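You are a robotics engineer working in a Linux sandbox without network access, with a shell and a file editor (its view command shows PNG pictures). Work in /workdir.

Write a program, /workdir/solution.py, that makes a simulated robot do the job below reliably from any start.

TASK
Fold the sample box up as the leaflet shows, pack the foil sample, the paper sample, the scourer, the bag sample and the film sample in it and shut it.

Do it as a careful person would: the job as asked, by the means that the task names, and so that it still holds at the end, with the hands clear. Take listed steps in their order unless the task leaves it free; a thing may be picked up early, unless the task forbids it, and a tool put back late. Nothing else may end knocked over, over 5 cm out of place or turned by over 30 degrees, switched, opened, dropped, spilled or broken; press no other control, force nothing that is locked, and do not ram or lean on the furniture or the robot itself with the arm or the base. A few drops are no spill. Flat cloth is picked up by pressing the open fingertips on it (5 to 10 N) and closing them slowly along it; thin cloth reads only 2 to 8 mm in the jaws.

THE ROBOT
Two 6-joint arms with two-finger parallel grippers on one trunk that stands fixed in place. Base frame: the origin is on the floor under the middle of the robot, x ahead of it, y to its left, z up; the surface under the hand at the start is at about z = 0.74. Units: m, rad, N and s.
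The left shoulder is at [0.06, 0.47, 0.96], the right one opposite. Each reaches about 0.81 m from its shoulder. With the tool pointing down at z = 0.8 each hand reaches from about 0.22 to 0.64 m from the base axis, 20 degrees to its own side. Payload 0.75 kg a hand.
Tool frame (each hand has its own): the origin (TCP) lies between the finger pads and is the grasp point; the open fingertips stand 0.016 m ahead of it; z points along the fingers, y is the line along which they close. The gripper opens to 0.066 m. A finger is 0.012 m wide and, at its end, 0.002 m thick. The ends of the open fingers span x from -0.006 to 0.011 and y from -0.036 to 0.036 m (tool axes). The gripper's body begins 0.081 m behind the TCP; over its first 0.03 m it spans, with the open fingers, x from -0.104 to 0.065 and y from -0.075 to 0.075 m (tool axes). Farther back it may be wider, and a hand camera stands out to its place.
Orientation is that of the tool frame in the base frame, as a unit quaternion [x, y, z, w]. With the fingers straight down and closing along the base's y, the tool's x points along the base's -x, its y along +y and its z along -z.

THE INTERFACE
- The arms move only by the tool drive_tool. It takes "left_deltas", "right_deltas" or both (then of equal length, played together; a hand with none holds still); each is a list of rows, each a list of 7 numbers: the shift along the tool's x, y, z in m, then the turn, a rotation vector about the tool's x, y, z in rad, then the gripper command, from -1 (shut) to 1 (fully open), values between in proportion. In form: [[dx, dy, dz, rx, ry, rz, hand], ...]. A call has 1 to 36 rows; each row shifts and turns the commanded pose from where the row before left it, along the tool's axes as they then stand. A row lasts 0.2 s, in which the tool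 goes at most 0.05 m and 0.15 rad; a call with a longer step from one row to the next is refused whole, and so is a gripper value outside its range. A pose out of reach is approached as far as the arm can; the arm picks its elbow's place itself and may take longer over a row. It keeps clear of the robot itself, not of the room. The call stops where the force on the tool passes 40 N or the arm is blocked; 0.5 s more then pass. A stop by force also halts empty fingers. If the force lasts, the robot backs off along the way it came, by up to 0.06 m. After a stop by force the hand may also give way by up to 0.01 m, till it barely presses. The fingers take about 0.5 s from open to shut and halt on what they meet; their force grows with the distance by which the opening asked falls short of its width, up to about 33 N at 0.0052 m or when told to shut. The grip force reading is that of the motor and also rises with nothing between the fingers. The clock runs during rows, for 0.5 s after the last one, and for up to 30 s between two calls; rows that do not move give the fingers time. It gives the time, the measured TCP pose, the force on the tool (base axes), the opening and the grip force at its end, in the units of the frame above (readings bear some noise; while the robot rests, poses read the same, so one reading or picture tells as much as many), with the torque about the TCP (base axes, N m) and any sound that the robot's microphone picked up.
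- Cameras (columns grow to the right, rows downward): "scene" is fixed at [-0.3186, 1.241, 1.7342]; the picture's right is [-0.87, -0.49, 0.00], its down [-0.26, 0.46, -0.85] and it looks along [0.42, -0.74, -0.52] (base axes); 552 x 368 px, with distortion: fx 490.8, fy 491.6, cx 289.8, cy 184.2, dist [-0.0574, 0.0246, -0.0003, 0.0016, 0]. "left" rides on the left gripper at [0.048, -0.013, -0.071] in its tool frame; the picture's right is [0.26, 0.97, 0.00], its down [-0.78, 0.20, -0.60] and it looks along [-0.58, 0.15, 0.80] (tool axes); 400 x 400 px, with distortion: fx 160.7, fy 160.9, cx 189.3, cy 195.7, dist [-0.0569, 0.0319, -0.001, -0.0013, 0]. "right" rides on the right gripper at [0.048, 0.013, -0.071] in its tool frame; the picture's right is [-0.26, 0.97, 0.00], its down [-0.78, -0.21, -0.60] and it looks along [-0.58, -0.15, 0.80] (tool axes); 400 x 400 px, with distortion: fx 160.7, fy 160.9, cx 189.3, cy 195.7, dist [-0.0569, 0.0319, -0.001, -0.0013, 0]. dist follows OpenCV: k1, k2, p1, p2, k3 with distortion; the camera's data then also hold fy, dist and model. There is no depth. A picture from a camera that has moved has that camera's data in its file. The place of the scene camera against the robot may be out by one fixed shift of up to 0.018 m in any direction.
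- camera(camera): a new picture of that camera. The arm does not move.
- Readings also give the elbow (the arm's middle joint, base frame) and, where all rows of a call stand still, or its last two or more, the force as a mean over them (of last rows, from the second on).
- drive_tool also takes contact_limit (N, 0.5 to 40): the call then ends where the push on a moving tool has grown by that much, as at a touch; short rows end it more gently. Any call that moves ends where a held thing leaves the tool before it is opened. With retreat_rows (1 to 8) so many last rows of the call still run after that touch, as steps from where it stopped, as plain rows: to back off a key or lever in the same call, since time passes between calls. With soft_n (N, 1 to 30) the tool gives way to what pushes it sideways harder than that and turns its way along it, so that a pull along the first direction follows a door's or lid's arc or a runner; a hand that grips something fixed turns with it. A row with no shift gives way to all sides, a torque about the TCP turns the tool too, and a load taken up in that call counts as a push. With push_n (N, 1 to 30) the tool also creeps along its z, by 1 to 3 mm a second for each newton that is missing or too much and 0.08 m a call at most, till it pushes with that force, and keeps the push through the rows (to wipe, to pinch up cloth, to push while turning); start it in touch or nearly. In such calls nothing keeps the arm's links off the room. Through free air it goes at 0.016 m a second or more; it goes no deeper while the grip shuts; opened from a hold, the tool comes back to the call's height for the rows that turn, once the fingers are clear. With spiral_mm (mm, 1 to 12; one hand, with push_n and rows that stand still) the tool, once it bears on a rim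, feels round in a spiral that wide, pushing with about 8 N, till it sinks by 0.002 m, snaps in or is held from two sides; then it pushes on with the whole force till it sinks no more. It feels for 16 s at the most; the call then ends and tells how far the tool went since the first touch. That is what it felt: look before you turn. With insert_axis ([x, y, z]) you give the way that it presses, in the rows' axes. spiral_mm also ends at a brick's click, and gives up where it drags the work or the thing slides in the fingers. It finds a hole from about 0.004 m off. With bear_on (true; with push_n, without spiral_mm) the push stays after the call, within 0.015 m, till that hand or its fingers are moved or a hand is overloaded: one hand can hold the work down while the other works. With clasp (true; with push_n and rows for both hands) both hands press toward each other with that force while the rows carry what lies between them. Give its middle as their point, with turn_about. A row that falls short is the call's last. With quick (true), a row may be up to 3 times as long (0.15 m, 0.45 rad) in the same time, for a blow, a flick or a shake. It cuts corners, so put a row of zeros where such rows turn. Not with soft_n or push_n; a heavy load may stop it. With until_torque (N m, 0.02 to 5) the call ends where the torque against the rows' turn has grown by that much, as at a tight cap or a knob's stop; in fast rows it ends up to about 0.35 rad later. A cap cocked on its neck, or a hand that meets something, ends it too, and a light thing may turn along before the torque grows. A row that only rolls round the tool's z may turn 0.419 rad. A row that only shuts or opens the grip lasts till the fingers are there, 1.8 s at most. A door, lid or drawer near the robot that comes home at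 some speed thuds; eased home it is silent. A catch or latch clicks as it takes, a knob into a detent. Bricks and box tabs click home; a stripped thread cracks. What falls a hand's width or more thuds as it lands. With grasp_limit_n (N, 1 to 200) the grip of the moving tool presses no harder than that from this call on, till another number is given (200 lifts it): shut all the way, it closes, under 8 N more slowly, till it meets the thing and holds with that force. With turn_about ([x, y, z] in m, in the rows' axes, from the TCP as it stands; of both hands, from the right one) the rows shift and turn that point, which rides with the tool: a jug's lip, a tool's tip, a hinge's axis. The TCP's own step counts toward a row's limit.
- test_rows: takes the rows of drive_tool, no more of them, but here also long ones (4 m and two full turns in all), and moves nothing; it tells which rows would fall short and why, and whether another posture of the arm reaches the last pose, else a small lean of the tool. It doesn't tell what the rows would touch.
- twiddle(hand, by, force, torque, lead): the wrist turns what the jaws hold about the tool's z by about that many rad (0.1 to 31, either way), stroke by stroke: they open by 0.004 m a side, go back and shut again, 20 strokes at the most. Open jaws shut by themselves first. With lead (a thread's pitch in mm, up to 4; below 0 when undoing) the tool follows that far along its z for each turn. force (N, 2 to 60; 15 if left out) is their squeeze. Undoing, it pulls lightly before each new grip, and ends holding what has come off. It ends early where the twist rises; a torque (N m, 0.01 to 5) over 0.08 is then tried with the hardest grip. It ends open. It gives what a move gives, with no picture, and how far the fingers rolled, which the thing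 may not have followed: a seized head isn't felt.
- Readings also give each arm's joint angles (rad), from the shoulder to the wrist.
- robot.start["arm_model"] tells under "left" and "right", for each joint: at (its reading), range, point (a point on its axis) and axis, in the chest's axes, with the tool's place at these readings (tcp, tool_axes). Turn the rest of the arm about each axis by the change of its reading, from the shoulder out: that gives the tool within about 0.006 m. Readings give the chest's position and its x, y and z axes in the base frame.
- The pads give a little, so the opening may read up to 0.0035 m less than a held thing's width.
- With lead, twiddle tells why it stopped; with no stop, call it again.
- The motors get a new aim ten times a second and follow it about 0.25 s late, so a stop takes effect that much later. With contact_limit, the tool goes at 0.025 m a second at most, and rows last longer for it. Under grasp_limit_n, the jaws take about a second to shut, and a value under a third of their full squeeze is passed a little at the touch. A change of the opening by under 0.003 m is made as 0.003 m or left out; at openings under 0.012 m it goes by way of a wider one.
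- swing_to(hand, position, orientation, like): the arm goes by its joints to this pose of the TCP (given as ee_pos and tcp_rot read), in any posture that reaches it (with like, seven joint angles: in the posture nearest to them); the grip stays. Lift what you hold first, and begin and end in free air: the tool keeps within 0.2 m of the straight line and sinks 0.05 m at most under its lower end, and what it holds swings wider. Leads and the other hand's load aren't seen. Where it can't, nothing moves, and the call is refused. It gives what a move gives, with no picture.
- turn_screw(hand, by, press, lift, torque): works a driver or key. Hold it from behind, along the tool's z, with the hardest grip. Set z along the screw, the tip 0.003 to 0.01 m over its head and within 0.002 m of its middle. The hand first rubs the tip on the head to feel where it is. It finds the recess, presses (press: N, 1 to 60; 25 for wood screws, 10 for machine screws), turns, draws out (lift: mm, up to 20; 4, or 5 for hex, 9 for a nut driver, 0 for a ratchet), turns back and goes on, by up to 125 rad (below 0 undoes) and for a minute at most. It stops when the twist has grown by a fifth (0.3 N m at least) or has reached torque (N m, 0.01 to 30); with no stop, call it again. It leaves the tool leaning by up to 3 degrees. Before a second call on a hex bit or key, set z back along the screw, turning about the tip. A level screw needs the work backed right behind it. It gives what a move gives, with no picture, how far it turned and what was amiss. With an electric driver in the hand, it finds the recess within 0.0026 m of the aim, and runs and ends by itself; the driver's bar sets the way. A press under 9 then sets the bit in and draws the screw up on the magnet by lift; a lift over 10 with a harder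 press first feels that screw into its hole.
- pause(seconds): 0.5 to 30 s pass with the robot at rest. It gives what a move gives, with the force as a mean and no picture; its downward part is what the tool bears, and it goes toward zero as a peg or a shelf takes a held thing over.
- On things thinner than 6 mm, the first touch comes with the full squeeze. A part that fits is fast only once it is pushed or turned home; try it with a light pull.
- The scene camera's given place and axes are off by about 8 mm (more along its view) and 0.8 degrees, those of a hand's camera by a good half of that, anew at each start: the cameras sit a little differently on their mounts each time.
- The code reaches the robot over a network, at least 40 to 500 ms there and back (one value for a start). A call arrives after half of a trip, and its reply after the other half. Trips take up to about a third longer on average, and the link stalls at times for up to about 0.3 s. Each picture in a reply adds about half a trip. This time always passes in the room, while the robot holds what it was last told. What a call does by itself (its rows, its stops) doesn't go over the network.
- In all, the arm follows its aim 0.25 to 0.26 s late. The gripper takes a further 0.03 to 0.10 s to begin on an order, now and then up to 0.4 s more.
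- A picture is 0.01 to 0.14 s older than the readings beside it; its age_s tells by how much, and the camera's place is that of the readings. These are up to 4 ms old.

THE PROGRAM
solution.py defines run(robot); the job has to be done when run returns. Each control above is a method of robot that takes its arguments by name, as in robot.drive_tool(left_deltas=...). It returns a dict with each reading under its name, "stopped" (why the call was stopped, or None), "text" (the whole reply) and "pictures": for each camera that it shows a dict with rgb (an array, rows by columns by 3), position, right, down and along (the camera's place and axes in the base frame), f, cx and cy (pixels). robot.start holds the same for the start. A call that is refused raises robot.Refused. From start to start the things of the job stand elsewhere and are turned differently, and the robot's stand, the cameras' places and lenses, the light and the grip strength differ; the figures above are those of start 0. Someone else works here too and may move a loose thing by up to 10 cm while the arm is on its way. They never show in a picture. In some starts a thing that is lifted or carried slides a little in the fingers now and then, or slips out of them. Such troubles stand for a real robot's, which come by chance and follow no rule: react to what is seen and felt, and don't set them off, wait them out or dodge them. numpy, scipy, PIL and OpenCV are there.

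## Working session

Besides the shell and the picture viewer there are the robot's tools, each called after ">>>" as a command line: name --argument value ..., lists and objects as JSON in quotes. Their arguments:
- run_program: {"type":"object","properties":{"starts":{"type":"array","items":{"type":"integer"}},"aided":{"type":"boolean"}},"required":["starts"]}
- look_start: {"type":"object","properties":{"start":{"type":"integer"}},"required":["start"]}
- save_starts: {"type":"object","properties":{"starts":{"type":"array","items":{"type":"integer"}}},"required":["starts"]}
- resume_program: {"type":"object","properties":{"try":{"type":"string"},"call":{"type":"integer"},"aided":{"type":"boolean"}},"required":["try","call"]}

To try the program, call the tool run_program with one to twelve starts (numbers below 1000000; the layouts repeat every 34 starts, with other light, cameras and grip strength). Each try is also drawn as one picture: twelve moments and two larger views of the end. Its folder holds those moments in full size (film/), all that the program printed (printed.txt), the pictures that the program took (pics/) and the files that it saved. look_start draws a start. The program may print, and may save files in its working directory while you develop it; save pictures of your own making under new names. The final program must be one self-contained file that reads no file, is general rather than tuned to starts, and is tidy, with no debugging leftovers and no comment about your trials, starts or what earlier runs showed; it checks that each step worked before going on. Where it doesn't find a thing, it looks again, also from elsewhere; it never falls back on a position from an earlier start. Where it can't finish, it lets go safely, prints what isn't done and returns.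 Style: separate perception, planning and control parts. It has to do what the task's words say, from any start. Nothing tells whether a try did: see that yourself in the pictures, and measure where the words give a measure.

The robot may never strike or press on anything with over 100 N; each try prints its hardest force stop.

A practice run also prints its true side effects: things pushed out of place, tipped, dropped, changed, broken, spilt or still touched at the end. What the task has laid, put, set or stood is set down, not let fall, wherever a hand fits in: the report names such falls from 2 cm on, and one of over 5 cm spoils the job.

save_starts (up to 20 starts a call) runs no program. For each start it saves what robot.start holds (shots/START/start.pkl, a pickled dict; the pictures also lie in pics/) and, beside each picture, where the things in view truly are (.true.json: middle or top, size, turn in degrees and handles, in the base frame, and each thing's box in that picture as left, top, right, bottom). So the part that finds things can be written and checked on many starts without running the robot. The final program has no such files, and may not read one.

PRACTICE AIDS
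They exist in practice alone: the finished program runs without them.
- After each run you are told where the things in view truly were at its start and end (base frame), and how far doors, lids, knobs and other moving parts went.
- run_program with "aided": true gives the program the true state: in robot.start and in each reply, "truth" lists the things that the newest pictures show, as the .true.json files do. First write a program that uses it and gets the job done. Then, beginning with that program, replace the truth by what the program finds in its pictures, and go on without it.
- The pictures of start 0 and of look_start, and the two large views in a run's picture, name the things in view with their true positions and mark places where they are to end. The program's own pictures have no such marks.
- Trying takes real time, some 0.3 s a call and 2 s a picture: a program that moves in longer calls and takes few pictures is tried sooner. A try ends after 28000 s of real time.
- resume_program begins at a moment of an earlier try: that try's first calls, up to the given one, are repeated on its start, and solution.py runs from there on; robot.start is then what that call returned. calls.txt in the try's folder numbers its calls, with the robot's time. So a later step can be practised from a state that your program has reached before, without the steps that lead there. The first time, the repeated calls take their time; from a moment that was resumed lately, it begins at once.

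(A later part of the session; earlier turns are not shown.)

View /workdir/tmp/a.png

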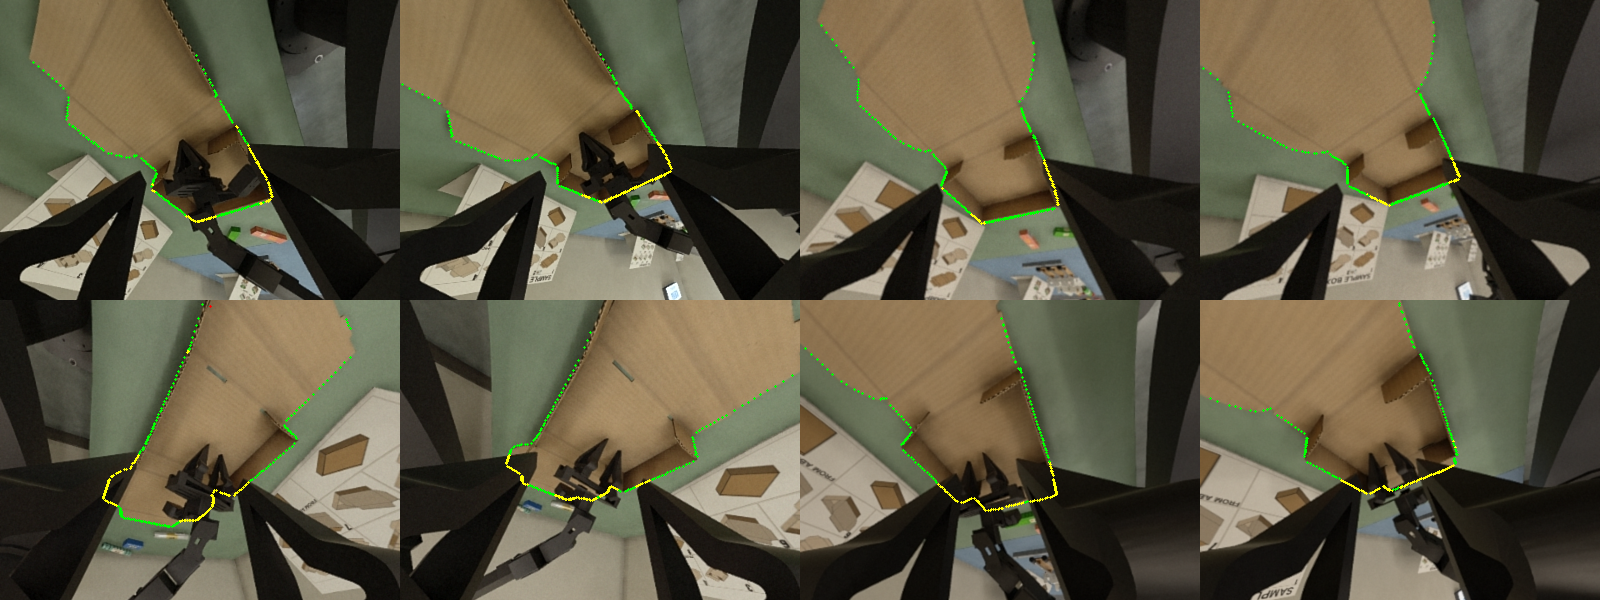

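```bash
cd /workdir; wc -l src/*.py; cat src/a_geometry.py src/b_models.py
```

```text
  120 src/a_geometry.py
  213 src/b_models.py
  276 src/c_perception.py
  192 src/d_planning.py
  204 src/e_control.py
  372 src/e_moves.py
   34 src/e_moves2.py
  413 src/f_job.py
   81 src/z_dev.py
 1905 total
"""Folds the sample box, packs the five samples into it and shuts it.

Lengths are in millimetres, forces in newtons and angles in degrees, except joint angles (radians).
Poses are 4 x 4 matrices in the base frame. The box frame stands on the table under the middle of the
box's floor, with y toward the front wall, x away from the robot and z up.

Parts: geometry, models (arm, box, samples), perception, planning, control, and the job itself.
"""
import itertools
import re
from collections import namedtuple
from functools import lru_cache

import cv2
import numpy as np
from scipy.ndimage import map_coordinates
from scipy.spatial.transform import Rotation


class Trouble(Exception):
    """A step did not work out."""


# ======================================================================================================
# Geometry
# ======================================================================================================

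TABLE = 740.0
UP = np.array([0.0, 0.0, 1.0])
DOWN = np.diag([-1.0, 1.0, -1.0])


def sin(degrees):
    return np.sin(np.radians(degrees))


def cos(degrees):
    return np.cos(np.radians(degrees))


def polar(degrees):
    return np.array([cos(degrees), sin(degrees)])


def bearing(vector):
    return np.degrees(np.arctan2(vector[1], vector[0]))


def wrap(degrees, period=360):
    return (degrees + period / 2) % period - period / 2


def turned(vector):
    """Rotation matrix of a rotation vector (radians)."""
    return cv2.Rodrigues(np.asarray(vector, float))[0]


def turn_of(rotation):
    """Rotation vector (radians) of a rotation matrix."""
    return Rotation.from_matrix(rotation).as_rotvec()


def rot(axis, degrees):
    return turned(np.radians(degrees) * np.eye(3)["xyz".index(axis)])


def frame(rotation=None, origin=(0, 0, 0)):
    pose = np.eye(4)
    pose[:3, 3] = origin
    if rotation is not None:
        pose[:3, :3] = rotation
    return pose


def shift(x=0.0, y=0.0, z=0.0):
    return frame(None, (x, y, z))


def on_table(x, y, yaw, height=0.0):
    return frame(rot("z", yaw), (x, y, TABLE + height))


def inverse(pose):
    return frame(pose[:3, :3].T, -pose[:3, :3].T @ pose[:3, 3])


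def apply(pose, points):
    return np.asarray(points) @ pose[:3, :3].T + pose[:3, 3]


def between(first, last, part):
    turn = turn_of(first[:3, :3].T @ last[:3, :3])
    return frame(first[:3, :3] @ turned(part * turn), (1 - part) * first[:3, 3] + part * last[:3, 3])


def distance(first, last):
    return np.linalg.norm((last - first)[:3, 3])


def step_count(first, last, step, turn):
    """Steps of at most `step` mm and `turn` radians that lead from one pose to another."""
    angle = np.linalg.norm(turn_of(first[:3, :3].T @ last[:3, :3]))
    return int(max(1, np.ceil(distance(first, last) / step), np.ceil(angle / turn)))


def robust_fit(residuals, guess, prior, spread, scale, rounds=2):
    """Gauss-Newton fit with outliers damped beyond `scale` and a normal prior on the values.

    Returns the values and their standard deviations.
    """
    values, spread = np.array(guess, float), np.asarray(spread, float)
    for _ in range(rounds):
        errors = residuals(values)
        slopes = np.stack([(residuals(values + nudge) - errors) * 1e3 for nudge in np.diag(spread) * 1e-3], 1)
        weights = 1 / (scale ** 2 + errors ** 2) / 4
        normal = slopes.T @ (slopes * weights[:, None]) + np.eye(len(values))
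        values -= spread * np.linalg.solve(normal, slopes.T @ (weights * errors) + (values - prior) / spread)
    return values, spread * np.sqrt(np.diag(np.linalg.inv(normal)))


# ======================================================================================================
# Models
# ======================================================================================================

HANDS = ("left", "right")


class Linkage:
    """Kinematics of one arm, with the errors by which the true arm differs from its readings.

    `errors` holds six joint offsets, the turn and shift of the camera on its mount, and the turn and
    shift of the shoulder.
    """
    UPPER, FORE, HAND = np.array([59.55, 0.0, 300.0]), 300.0, 199.8
    LIMITS = np.array([[-3.054, -1.815, 0.035, -3.054, -1.833, -3.054], [3.054, 1.222, 3.106, 3.054, 2.199, 3.054]])
    ERROR_SPREAD = np.repeat([0.07, 0.01, 5.0, 0.02, 8.0], [6, 3, 3, 3, 3])
    STIFFNESS = np.array([200, 245, 245, 60, 85, 15.0])

    def __init__(self, hand):
        self.sign = -1 if hand == "left" else 1
        self.shoulder = np.array([60.0, -470.0 * self.sign, 960.0])
        self.errors = np.zeros(18)
        self.mount = np.eye(4)

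    def chain(self, q):
        """Tool pose as read at these joint angles, and a point on and the direction of each joint's axis."""
        s = self.sign
        swivel = turned([0, 0, s * q[0]])
        elbow = self.shoulder + swivel @ turned([0, q[1], 0]) @ self.UPPER
        forearm = swivel @ turned([0, q[1] + q[2], 0])
        wrist = elbow + self.FORE * forearm[:, 2]
        rolled = forearm @ turned([0, 0, s * q[3]])
        tool = rolled @ turned([0, q[4], 0]) @ turned([0, 0, s * q[5]])
        points = np.array([self.shoulder, self.shoulder, elbow, wrist, wrist, wrist])
        axes = np.array([s * UP, swivel[:, 1], swivel[:, 1], s * forearm[:, 2], rolled[:, 1], s * tool[:, 2]])
        return frame(tool, wrist + self.HAND * tool[:, 2]), points, axes

    def read_pose(self, q):
        return self.chain(q)[0]

    def jacobian(self, q):
        tool, points, axes = self.chain(q)
        return np.cross(axes, tool[:3, 3] - points).T

    def stand(self, errors):
        return frame(turned(errors[12:15]), self.shoulder + errors[15:]) @ shift(*-self.shoulder)

    def true_pose(self, q, errors=None):
        errors = self.errors if errors is None else errors
        return self.stand(errors) @ self.read_pose(q + errors[:6])

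    def camera_pose(self, q, errors=None):
        errors = self.errors if errors is None else errors
        return self.true_pose(q, errors) @ self.mount @ frame(turned(errors[6:9]), errors[9:12])

    def stretch(self, pose):
        """Distance of the wrist from the shoulder."""
        return np.linalg.norm(pose[:3, 3] - self.HAND * pose[:3, 2] - self.shoulder - self.errors[15:])

    def joints_for(self, pose, near=None):
        """Joint readings at which the tool truly has this pose, or None where there are none."""
        s, pose = self.sign, inverse(self.stand(self.errors)) @ pose
        wrist = pose[:3, 3] - self.HAND * pose[:3, 2] - self.shoulder
        upper, kink = np.linalg.norm(self.UPPER), np.arctan2(self.UPPER[0], self.UPPER[2])
        cosine = (wrist @ wrist - upper ** 2 - self.FORE ** 2) / (2 * upper * self.FORE)
        if abs(cosine) > 0.99:
            return None
        bend, swivel = np.arccos(cosine), np.arctan2(wrist[1], wrist[0])
        pitch = np.arctan2(np.hypot(*wrist[:2]), wrist[2]) - np.arctan2(self.FORE * np.sin(bend), upper + self.FORE * cosine)
        m = (turned([0, 0, swivel]) @ turned([0, pitch + bend, 0])).T @ pose[:3, :3]
        postures = [np.array([s * swivel, pitch - kink, bend + kink, s * np.arctan2(k * m[1, 2], k * m[0, 2]),
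                              k * np.arccos(np.clip(m[2, 2], -1, 1)), s * np.arctan2(k * m[2, 1], -k * m[2, 0])])
                    - self.errors[:6] for k in (1, -1)]
        q = postures[0] if near is None else min(postures, key=lambda q: np.abs(q - near).max())
        return q if self.room(q) > 0.01 else None

    def room(self, q):
        """Least distance of a joint from its limit."""
        return min((q - self.LIMITS[0]).min(), (self.LIMITS[1] - q).min())

    def lead(self, q, sense, force):
        """Angles by which the aim has to lead the soft joints to overcome weight and friction and to push."""
        tool, points, axes = self.chain(q)
        masses = [((points[1] + points[2]) / 2, 0.8, 2), ((points[2] + points[3]) / 2, 0.9, 3),
                  (points[3] + 70 * tool[:3, 2], 0.8, 6)]
        weight = np.zeros(6)
        for centre, mass, carriers in masses:
            weight[:carriers] += (np.cross(centre - points, -9.8e-3 * mass * UP) * axes).sum(1)[:carriers]
        push = self.jacobian(q).T @ force / 1000
        sag = np.array([0, -5.5 - 2.4 * weight[1], -4.7, -20 * weight[3], -1.2 - 12 * weight[4], 0])
        friction = np.array([2.8, 7.5 + 1.6 * abs(weight[1] - push[1]), 7.5, 2.8, 4.4, 2.8])
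        return (sag + sense * friction * (0.6 if force.any() else 1)) / 1000 + push / self.STIFFNESS


class Shape:
    """A solid made of convex pieces, given by points along their edges and the edges' directions."""

    def __init__(self, pieces, spacing):
        rows = []
        for number, (part, outline, low, high) in enumerate(pieces):
            rims = [np.c_[outline, np.full(len(outline), z)] for z in (low, high)]
            edges = [*zip(*rims)] + [edge for rim in rims for edge in zip(rim, np.roll(rim, -1, 0))]
            for first, last in edges:
                length = np.linalg.norm(last - first)
                count = int(np.ceil(length / spacing))
                rows += [np.r_[first + (last - first) * k / count, (last - first) / length, number, part, k > 0]
                         for k in range(count)]
        rows = np.array(rows)
        self.points, self.directions = rows[:, :3], rows[:, 3:6]
        self.pieces = [np.flatnonzero(rows[:, 6] == number) for number in range(len(pieces))]
        self.parts, self.plain = rows[:, 7].astype(int), rows[:, 8] > 0

    def placed(self, frames, chosen=slice(None), along=0.0):
        """The edge points, moved `along` their edges, with each part in its frame."""
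        frames = frames[self.parts[chosen]]
        points = self.points[chosen] + along * self.directions[chosen]
        return np.einsum("nij,nj->ni", frames[:, :3, :3], points) + frames[:, :3, 3]


def rectangle(x0, x1, y0, y1):
    return np.array([(x0, y0), (x1, y0), (x1, y1), (x0, y1)], float)


Panel = namedtuple("Panel", "parent outward hinge outline")
CARD = 3.0
ENDS = {"far": 1, "near": -1}


def blank_panels():
    """The flat blank: each panel's parent, the direction it points in, its hinge's distance and its outline."""
    panels = {
        "floor": Panel(None, 0, 0, rectangle(-109, 109, -89, 89)),
        "front wall": Panel("floor", 90, 89, rectangle(-107, 107, 89, 144.3)),
        "wall top": Panel("front wall", 90, 144.3, rectangle(-106.8, 106.8, 144.3, 151)),
        "inner wall": Panel("wall top", 90, 151, np.array([(-106.5, 151), (106.5, 151), (104, 203.8), (-104, 203.8)])),
        "back wall": Panel("floor", -90, 89, rectangle(-107, 107, -144, -89)),
        "lid": Panel("back wall", -90, 144, rectangle(-104.4, 104.4, -312, -144)),
        "flap": Panel("lid", -90, 312, np.array([(-101, -312), (101, -312), (88, -361), (-88, -361)])),
    }
    ear = np.array([(109, 85.6), (164.4, 85.6), (162, 127), (152.7, 146.3), (109, 146)])
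    wing = np.array([(104.4, -149.7), (120.2, -156), (132.7, -168.6), (144.5, -187.1), (152, -203.1),
                     (152, -288.4), (104.4, -308)])
    for end, sign in ENDS.items():
        panels[f"{end} side"] = Panel("floor", 90 - 90 * sign, 109, rectangle(109 * sign, 164.4 * sign, -85.6, 85.6))
        panels[f"{end} front ear"] = Panel(f"{end} side", 90, 85.6, ear * [sign, 1])
        panels[f"{end} back ear"] = Panel(f"{end} side", -90, 85.6, ear * [sign, -1])
        panels[f"{end} wing"] = Panel("lid", 90 - 90 * sign, 104.4, wing * [sign, 1])
    return panels


PANELS = blank_panels()
TABS = [np.array([(43, 203.8), (75, 203.8), (72, 206.9), (46, 206.9)]) * [sign, 1] for sign in (1, -1)]


def panel_width(name):
    """How far a panel extends from its hinge."""
    panel = PANELS[name]
    return (panel.outline @ polar(panel.outward)).max() - panel.hinge


class Box:
    """The box's place on the table and the angle of each of its creases."""
    shape = Shape([(k, panel.outline, 0, CARD) for k, panel in enumerate(PANELS.values())]
                  + [(list(PANELS).index("inner wall"), tab, 0, CARD) for tab in TABS], 6)

    def __init__(self, place, angles=None):
        self.place = np.array(place, float)
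        self.angles = {**dict.fromkeys(PANELS, 0.0), **(angles or {})}

    @property
    def pose(self):
        return on_table(*self.place)

    def changed(self, place=None, angles=None):
        return Box(self.place if place is None else place, {**self.angles, **(angles or {})})

    def frames(self):
        """For each panel, the transform from the flat blank to the base frame."""
        frames = {None: self.pose}
        for name, panel in PANELS.items():
            out = np.r_[polar(panel.outward), 0]
            pivot = panel.hinge * out + CARD / 2 * UP
            fold = turned(np.radians(self.angles[name]) * np.array([out[1], -out[0], 0]))
            frames[name] = frames[panel.parent] @ frame(fold, pivot - fold @ pivot)
        return np.array([frames[name] for name in PANELS])


class Kind:
    """One of the things to pack: its size, its hand, its telling colour and its place in the box."""

    def __init__(self, name, size, rolled, hand, hues, share, slot):
        self.name, self.hand, self.hues, self.share, self.slot = name, hand, hues, share, slot
        self.length, self.width, self.height = self.size = np.array(size, float)
        section = rectangle(-0.5, 0.5, -0.5, 0.5) if not rolled else polar(np.arange(0, 360, 30)).T / 2
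        self.shape = Shape([(0, section * self.size[1:], -self.length / 2, self.length / 2)], 4)
        self.shape.points, self.shape.directions = np.roll(self.shape.points, 1, 1), np.roll(self.shape.directions, 1, 1)

    def pose(self, place, base=0.0):
        """Pose of its middle, x along its length, when it lies at a place `base` above the table."""
        return on_table(*place, base + self.height / 2)


# hues: bounds (low, high, low, high) of log(R/G) and log(B/G) against the table's; share: how much of the
# thing has that colour; slot: x and y in the box frame, and the height of what it lies on there.
KINDS = [
    Kind("foil sample", (140, 34, 22), False, "left", [(0.40, 1.6, -0.9, 0.3), (0.2, 0.4, 0.02, 0.3)], 0.5, (62, -6, CARD)),
    Kind("paper sample", (140, 34, 22), False, "left", [(-1.2, 0.02, -3.0, -0.25)], 0.4, (19, -6, CARD)),
    Kind("scourer", (70, 42, 22), False, "right", [(-1.6, 0.05, 0.36, 2.0)], 0.4, (41, -20, CARD + 22)),
    Kind("bag sample", (135, 26, 26), True, "right", [(-0.9, -0.10, 0.05, 0.34)], 0.2, (-25, -6, CARD)),
    Kind("film sample", (135, 26, 26), True, "right", [(0.10, 0.42, -2.5, -0.30)], 0.08, (-64, -6, CARD)),
]
```

```bash
cd /workdir; cat src/d_planning.py src/e_control.py
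```

```text
# ======================================================================================================
# Planning
# ======================================================================================================

OPEN = 66.0                 # widest opening of the jaws
TIP = 16.0                  # the fingertips stand this far ahead of the tool's origin
TIP_EDGES = (-0.5, 8.5)     # their extent along the tool's x
TIP_MIDDLE = 4.0


def aim(azimuth, lean, spin=0):
    """Tool orientation with the fingers leaning from straight down toward an azimuth, spun about themselves."""
    return rot("z", azimuth) @ rot("y", -lean) @ DOWN @ rot("z", spin)


def fingertip_at(base, point, rotation, x=TIP_MIDDLE, y=0.0):
    """Tool pose that puts the spot (x, y) of the fingertips' plane on a point; both given in the frame `base`."""
    return base @ frame(rotation, point) @ shift(-x, -y, -TIP)


def lowest_edge(rotation):
    """Where along the tool's x the fingertip comes lowest."""
    slope = rotation[2, 0]
    return TIP_MIDDLE if abs(slope) < 0.02 else TIP_EDGES[int(slope < 0)]


def straddle(base, outward, point, tilt, gap, flip, finger, lean=0):
    """Tool pose with the jaws open along the direction `outward` of the frame `base`.

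    The tip of the inner (-1) or outer (1) finger lies at `point` = (outward, sideways, up). `tilt` raises
    the outer finger, `lean` turns the tool about the jaws' line, and `flip` picks one of the two spins.
    """
    rotation = rot("y", -tilt) @ rot("x", lean) @ np.array([[0, flip, 0], [flip, 0, 0], [0, 0, -1.0]])
    return fingertip_at(base @ frame(rot("z", outward)), point, rotation, lowest_edge(rotation), finger * flip * (gap + 1) / 2)


@lru_cache(maxsize=None)
def gripper_points(gap):
    """Points on the gripper's surface, in the tool frame."""
    points = []
    for back in (0, 6, 13, 22, 33, 47, 63, 85):
        spread = min(back, 63) / 63
        for x in np.linspace(-0.5 - 26 * spread, 8.5 + 22 * spread, 3):
            points += [(x, side * (gap / 2 + depth), TIP - back) for side in (1, -1) for depth in (0, 2 + 29 * spread)]
    points += itertools.product((-22, 22), np.linspace(-75, 75, 7), (-77, -100))
    points += itertools.product((45, 65), (-22, 0, 22), (-66, -100))
    points += itertools.product((-60, -88, -115), (-28, 0, 28), (-95, -138))
    points += [(*(38 * polar(angle)), z) for angle in range(0, 360, 45) for z in (-130, -165, -200, -230)]
    return np.array(points, float)


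def view_pose(target, rotation, height):
    """Tool pose whose camera, free of the fingers, looks along them at a target `height` ahead of the tool."""
    return frame(rotation, np.array(target) - rotation @ [40, 0, height])


Obstacle = namedtuple("Obstacle", "pose low high")
Grip = namedtuple("Grip", "cost take held")
Carry = namedtuple("Carry", "cost grip target")

FURNITURE = [Obstacle(np.eye(4), (-500, -1000, 0), (1500, 1000, TABLE)),          # the table
             Obstacle(np.eye(4), (-500, -1000, 0), (175, 1000, 865)),             # the robot's platform
             Obstacle(np.eye(4), (0, 380, 0), (150, 560, 1020)),                  # its shoulders
             Obstacle(np.eye(4), (0, -560, 0), (150, -380, 1020))]
LEAFLET = Obstacle(np.eye(4), (610, -170, 0), (900, 110, TABLE + 200))            # the zone behind the work area
REACH = 582.0               # farthest that a wrist goes from its shoulder
GRIP_DEPTH = 15.0           # how far the fingertips reach down a sample's sides


def box_obstacles(box):
    """The box's panels; the outer walls are thickened outward so that no point slips through them."""
    thin = ("floor", "wall top", "inner wall")
    return [Obstacle(pose, (*panel.outline.min(0), 0 if name in thin or "ear" in name else -20), (*panel.outline.max(0), CARD))
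            for pose, (name, panel) in zip(box.frames(), PANELS.items())]


def wall_obstacle(line):
    return Obstacle(on_table(*line), (-1000, -500, 0), (1000, 5, 2000))


def sample_obstacle(kind, pose):
    """A lying sample, less the little by which a finger's sloping back may nudge it aside."""
    return Obstacle(pose, (0, 3, 0) - kind.size / 2, kind.size / 2 - (0, 3, 0))


def clearances(points, obstacles):
    """Each point's distance from the nearest obstacle; below zero inside one."""
    least = np.full(len(points), np.inf)
    for pose, low, high in obstacles:
        local = apply(inverse(pose), points)
        beyond = np.maximum(low - local, local - high)
        least = np.minimum(least, np.linalg.norm(np.maximum(beyond, 0), axis=1) + np.minimum(beyond.max(1), 0))
    return least


def gripper_fits(pose, gap, obstacles):
    points = gripper_points(gap)
    return (clearances(apply(pose, points), obstacles) > np.where(points[:, 2] > -50, 0.5, 10)).all()


def kept_clear(arm, pose):
    """The pose, drawn toward the middle of the arm's work area as far as it takes to pass its barriers."""
    points, inward = gripper_points(OPEN), np.array([380, 0.6 * arm.shoulder[1], pose[2, 3]]) - pose[:3, 3]
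    for part in np.linspace(0, 1, 25):
        drawn = shift(*part * inward) @ pose
        if clearances(apply(drawn, points), arm.barriers).min() > 12:
            break
    return drawn


def above(arm, pose, height):
    """The pose raised, and drawn toward the shoulder as far as the arm's reach asks."""
    raised = shift(z=height) @ pose
    inward = (arm.shoulder - raised[:3, 3]) * [1, 1, 0]
    excess = max(0.0, arm.stretch(raised) - max(arm.stretch(pose), 560))
    return shift(*inward / np.linalg.norm(inward) * 1.1 * excess) @ raised


def strain(arm, pose):
    """How awkward a pose is for an arm: 0 where it is easy, infinite where it is out of reach."""
    stretch = arm.stretch(pose)
    if stretch > REACH:
        return np.inf
    postures = [arm.joints_for(pose), arm.joints_for(above(arm, pose, 140))]
    if any(q is None or q[4] < 0.3 or arm.room(q) < 0.12 for q in postures):
        return np.inf
    return max(0.0, stretch - 535) / 12 + 8 * max(0.0, 0.55 - min(q[4] for q in postures))


def grips(kind, rough):
    """Ways to take a sample across its width, as tool poses in its frame: when taking and once it is held.

    Rough grips come askew or off the middle, so that the sample turns into line as the jaws shut.
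    """
    slants = itertools.product((0, -10, 10, -18, 18), (0, -15, 15, -28, 28), (0, -25, 25)) if rough else [(0, 0, 0)]
    for (tilt, skew, offset), spin, lean in itertools.product(slants, (0, 180), range(-48, 49, 6 + 6 * rough)):
        if abs(offset) < kind.length / 4:
            square = aim(0, lean, spin)
            point = (offset + 5 * sin(lean), 0, kind.height / 2 - GRIP_DEPTH - (kind.height - 22))
            held = fingertip_at(np.eye(4), point, square, lowest_edge(square))
            take = shift(z=25 * abs(sin(tilt)) - 3 * bool(tilt)) @ frame(rot("z", skew) @ rot("x", tilt)) @ held
            yield Grip(abs(lean) / 15 + abs(tilt) / 4 + abs(skew) / 8 + abs(offset) / 12, take, held)


def opening_for(kind):
    """The jaws' opening for coming down over a sample."""
    return min(OPEN, kind.width + 30)


def plan_carry(arm, kind, source, targets, obstacles, rough=False):
    """The easiest way to take a sample at one pose and set it down at one of several; None if there is none."""
    takes = sorted(((grip.cost + strain(arm, source @ grip.take), grip) for grip in grips(kind, rough)), key=lambda t: t[0])
    best = Carry(np.inf, None, None)
    for cost, grip in takes:
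        if cost >= best.cost:
            break
        if not gripper_fits(source @ grip.take, opening_for(kind), obstacles):
            continue
        for target in targets:
            put = target @ grip.held
            total = cost + strain(arm, put)
            if total < best.cost and gripper_fits(put, kind.width + 3, obstacles):
                best = Carry(total, grip, target)
    return best if best.grip else None


def footprint(kind, place, margin=0):
    """Points on the table under a lying sample, and as far around it as `margin`."""
    grid = np.mgrid[-0.5:0.51:0.125, -0.5:0.51:0.25, 0:1].reshape(3, -1).T
    return apply(on_table(*place), grid * (kind.size + 2 * margin))


def keep_out(route):
    """Where no sample may lie while the flat blank goes along a route of places and is worked on at its stops."""
    passes = [(first + (last - first) * part, 12) for first, last in zip(route, route[1:]) for part in np.linspace(0, 1, 6)]
    return [Obstacle(pose, np.array(low) - margin, np.array(high) + margin)
            for place, margin in passes + [(stop, 36) for stop in route[1:]] for pose, low, high in box_obstacles(Box(place))]


def parking_places(arm, kind, now, others, barred, is_bare, count=8):
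    """Free places within easy reach where a sample may wait, the handiest first."""
    def cost(place):
        reach = np.linalg.norm(place[:2] - arm.shoulder[:2])
        return np.linalg.norm(place[:2] - now[:2]) + 3 * max(0, reach - 440) + abs(wrap(place[2] - now[2], 180))

    places = itertools.product(range(320, 561, 20), -arm.sign * np.arange(300, 621, 15), range(0, 180, 30))
    free = (place for place in sorted(np.array(list(places), float), key=cost)
            if footprint(kind, place)[:, 0].min() > 270 and is_bare(footprint(kind, place, 12))
            and clearances(footprint(kind, place), others).min() > 40 and clearances(footprint(kind, place), barred).min() > 6)
    return [place + [0, 0, turn] for place in itertools.islice(free, count) for turn in (0, 180)]


# ======================================================================================================
# Control
# ======================================================================================================

class Slipped(Trouble):
    """The thing that was carried has left the fingers."""


class Link:
    """The connection to the robot, with its newest readings."""

    def __init__(self, robot):
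        self.robot, self.readings = robot, dict(robot.start)

    def call(self, control, **arguments):
        try:
            reply = getattr(self.robot, control)(**arguments)
        except self.robot.Refused as refusal:
            raise Trouble(f"{control} was refused: {refusal}")
        self.readings.update(reply)
        return reply

    def heard(self, sound):
        return any(line.startswith("heard") and sound in line for line in self.readings["text"].split("\n"))


class Arm(Linkage):
    """Moves one arm to true poses, making up for its errors, its softness and its friction."""

    def __init__(self, hand, link):
        super().__init__(hand)
        self.hand, self.link = hand, link
        self.mount = inverse(self.reported) @ camera_of(link.readings["pictures"][hand])
        self.command = self.reported        # the pose that the robot has been told
        self.opening = OPEN                 # the gap that it has been told
        self.sense = np.zeros(6)            # which way each joint last went
        self.carrying = False
        self.barriers = [LEAFLET]           # what it has to keep off on its way
        self.restart()

    def restart(self):
        """Takes the arm's present pose as its goal, with no push."""
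        self.goal, self.aimed = self.pose, self.joints
        self.push, self.trim = np.zeros(3), np.zeros(6)

    def reading(self, name):
        return np.array(self.link.readings[f"{self.hand}_{name}"], float)

    @property
    def joints(self):
        return np.delete(self.reading("joint angles"), 2)

    @property
    def reported(self):
        return frame(Rotation.from_quat(self.reading("tcp_rot")).as_matrix(), self.reading("ee_pos") * 1000)

    @property
    def pose(self):
        return self.true_pose(self.joints)

    @property
    def gap(self):
        return float(self.reading("finger_gap")) * 1000

    def fingertip(self, base, side=0):
        """Where the tip of one finger (side 1 or -1 of the tool's y) is, in the frame `base`."""
        return apply(inverse(base) @ self.pose, [TIP_MIDDLE, side * (self.gap + 1) / 2, TIP])

    def photograph(self, table_hue=None):
        """A view from the hand's camera, and the joint readings at which it was taken."""
        picture = self.link.call("camera", camera=self.hand)["pictures"][self.hand]
        q = Linkage(self.hand).joints_for(camera_of(picture) @ inverse(self.mount), self.joints)
        q = self.joints if q is None else q
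        return View(picture, self.camera_pose(q), table_hue), q

    def solve(self, pose, near):
        q = self.joints_for(pose, near)
        if q is None:
            raise Trouble(f"the {self.hand} hand cannot reach {np.round(pose[:3, 3])}")
        return q

    def way_to(self, pose):
        """The poses that the tool passes when the joints go evenly to a pose."""
        first, last = self.aimed, self.solve(pose, None)
        count = int(np.ceil(np.abs(last - first).max() / 0.12)) + 1
        return [self.true_pose(first + (last - first) * part) for part in np.linspace(0, 1, count + 1)[1:-1]]

    def swing(self, pose):
        """Goes through free air to a pose by the joints."""
        if any(distance(stop, kept_clear(self, stop)) > 0 for stop in self.way_to(pose)):
            self.glide(pose)
            return
        q = self.solve(pose, None)
        command, sense = self.read_pose(q), np.sign(q - self.joints)
        reply = self.link.call("swing_to", hand=self.hand, position=(command[:3, 3] / 1000).tolist(),
                               orientation=Rotation.from_matrix(command[:3, :3]).as_quat().tolist(),
                               like=np.insert(q, 2, 0).tolist())
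        if reply["stopped"]:
            self.command = self.reported
            raise Trouble(reply["stopped"])
        self.restart()
        self.command, self.goal, self.aimed, self.sense = command, pose, q, sense

    def commands_for(self, poses, anew=False):
        """The poses to tell the robot for these true ones; with `anew`, first the one for the present goal."""
        commands = []
        for pose in poses:
            q = self.solve(pose, self.aimed)
            self.sense = np.clip(self.sense + (q - self.aimed) / 0.0015, -1, 1)
            for joints in [self.aimed, q] if anew and not commands else [q]:
                commands.append(self.read_pose(joints + self.lead(joints, self.sense, self.push) + self.trim))
            self.goal, self.aimed = pose, q
        return commands

    def move(self, *poses, gap=None, **options):
        """Goes along straight lines through poses."""
        self.opening = self.opening if gap is None else gap
        move_together({self: poses}, **options)

    def follow(self, stations, press=None, wait=0, **options):
        """Goes through (pose, gap) stations, one row each; `press` sets the downward push from now on."""
        if press is not None:
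            self.push = -press * UP
        rows = list(zip(self.commands_for([pose for pose, _ in stations]), [gap for _, gap in stations]))
        drive({self: rows + rows[-1:] * wait}, **options)

    def stay(self, gap=None, **options):
        """Keeps the goal while the gap or the push changes."""
        self.follow([(self.goal, self.opening if gap is None else gap)], **options)

    def correct(self, gain=0.8):
        """Lets the next moves make up for how far the joints now lag their aim."""
        self.trim = self.trim + gain * (self.aimed - self.joints)
        self.aimed = self.joints

    def relax(self):
        self.trim = np.zeros(6)

    def descend(self, *poses):
        """Comes down through poses, correcting the lag at each but the last."""
        for k, pose in enumerate(poses):
            if k:
                self.correct()
            self.move(pose, step=6 if k else 25)

    def rise(self, height):
        """Stops pushing and lifts the hand."""
        if self.push.any():
            self.stay(press=0)
        self.move(above(self, self.goal, height))

    def glide(self, pose):
        """Goes by the joints to a pose without sinking on the way, slowly enough for a carried thing."""
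        floor = min(self.goal[2, 3], pose[2, 3])
        way = [kept_clear(self, above(self, stop, max(0.0, floor - stop[2, 3]))) for stop in self.way_to(pose)]
        self.move(*way, pose, step=40, turn=0.14)


def move_together(routes, step=28, turn=0.1, **options):
    """Takes one or both arms along straight lines through equally many poses."""
    paths = {arm: [arm.goal] for arm in routes}
    for poses in zip(*routes.values()):
        count = max(step_count(paths[arm][-1], pose, step, turn) for arm, pose in zip(routes, poses))
        for arm, pose in zip(routes, poses):
            paths[arm] += [between(paths[arm][-1], pose, (k + 1) / count) for k in range(count)]
    drive({arm: [(command, arm.opening) for command in arm.commands_for(path[1:], anew=True)]
           for arm, path in paths.items()}, **options)


def rows_between(first, last, count, gap):
    """Rows of drive_tool that lead from one commanded pose to another."""
    turn, move = turn_of(first[:3, :3].T @ last[:3, :3]) / count, (last - first)[:3, 3] / count / 1000
    grip = np.clip(2 * gap / OPEN - 1, -1, 1)
    return [np.r_[move @ first[:3, :3] @ turned(k * turn), turn, grip].tolist() for k in range(count)]


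def drive(plans, **options):
    """Sends each arm's (command, gap) stations to the robot, in as few calls as they fit."""
    arms, stations = list(plans), list(zip(*plans.values()))
    while stations:
        rows, ends, commands = {arm: [] for arm in arms}, [0], [arm.command for arm in arms]
        for station in stations:
            count = max(step_count(command, pose, 48, 0.145) for command, (pose, _) in zip(commands, station))
            if ends[-1] and ends[-1] + count > 36:
                break
            for arm, command, (pose, gap) in zip(arms, commands, station):
                rows[arm] += rows_between(command, pose, count, gap)
            commands, sent = [pose for pose, _ in station], station
            ends.append(ends[-1] + count)
        reply = arms[0].link.call("drive_tool", **{f"{arm.hand}_deltas": rows[arm] for arm in arms}, **options)
        problem = reply["stopped"] or next((line for line in reply["text"].split("\n") if "out of reach" in line), None)
        for arm, (command, gap) in zip(arms, sent):
            arm.command, arm.opening = arm.reported if problem else command, gap
        done = len(ends) - 1
        if problem and "held thing" not in problem:
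            raise Trouble(problem)
        if problem and any(arm.carrying for arm in arms):
            raise Slipped(problem)
        if problem:
            row = re.search(r"row (\d+)", problem)
            done = int(np.searchsorted(ends, int(row.group(1)))) - 1 if row else done
        stations = stations[done:]
```

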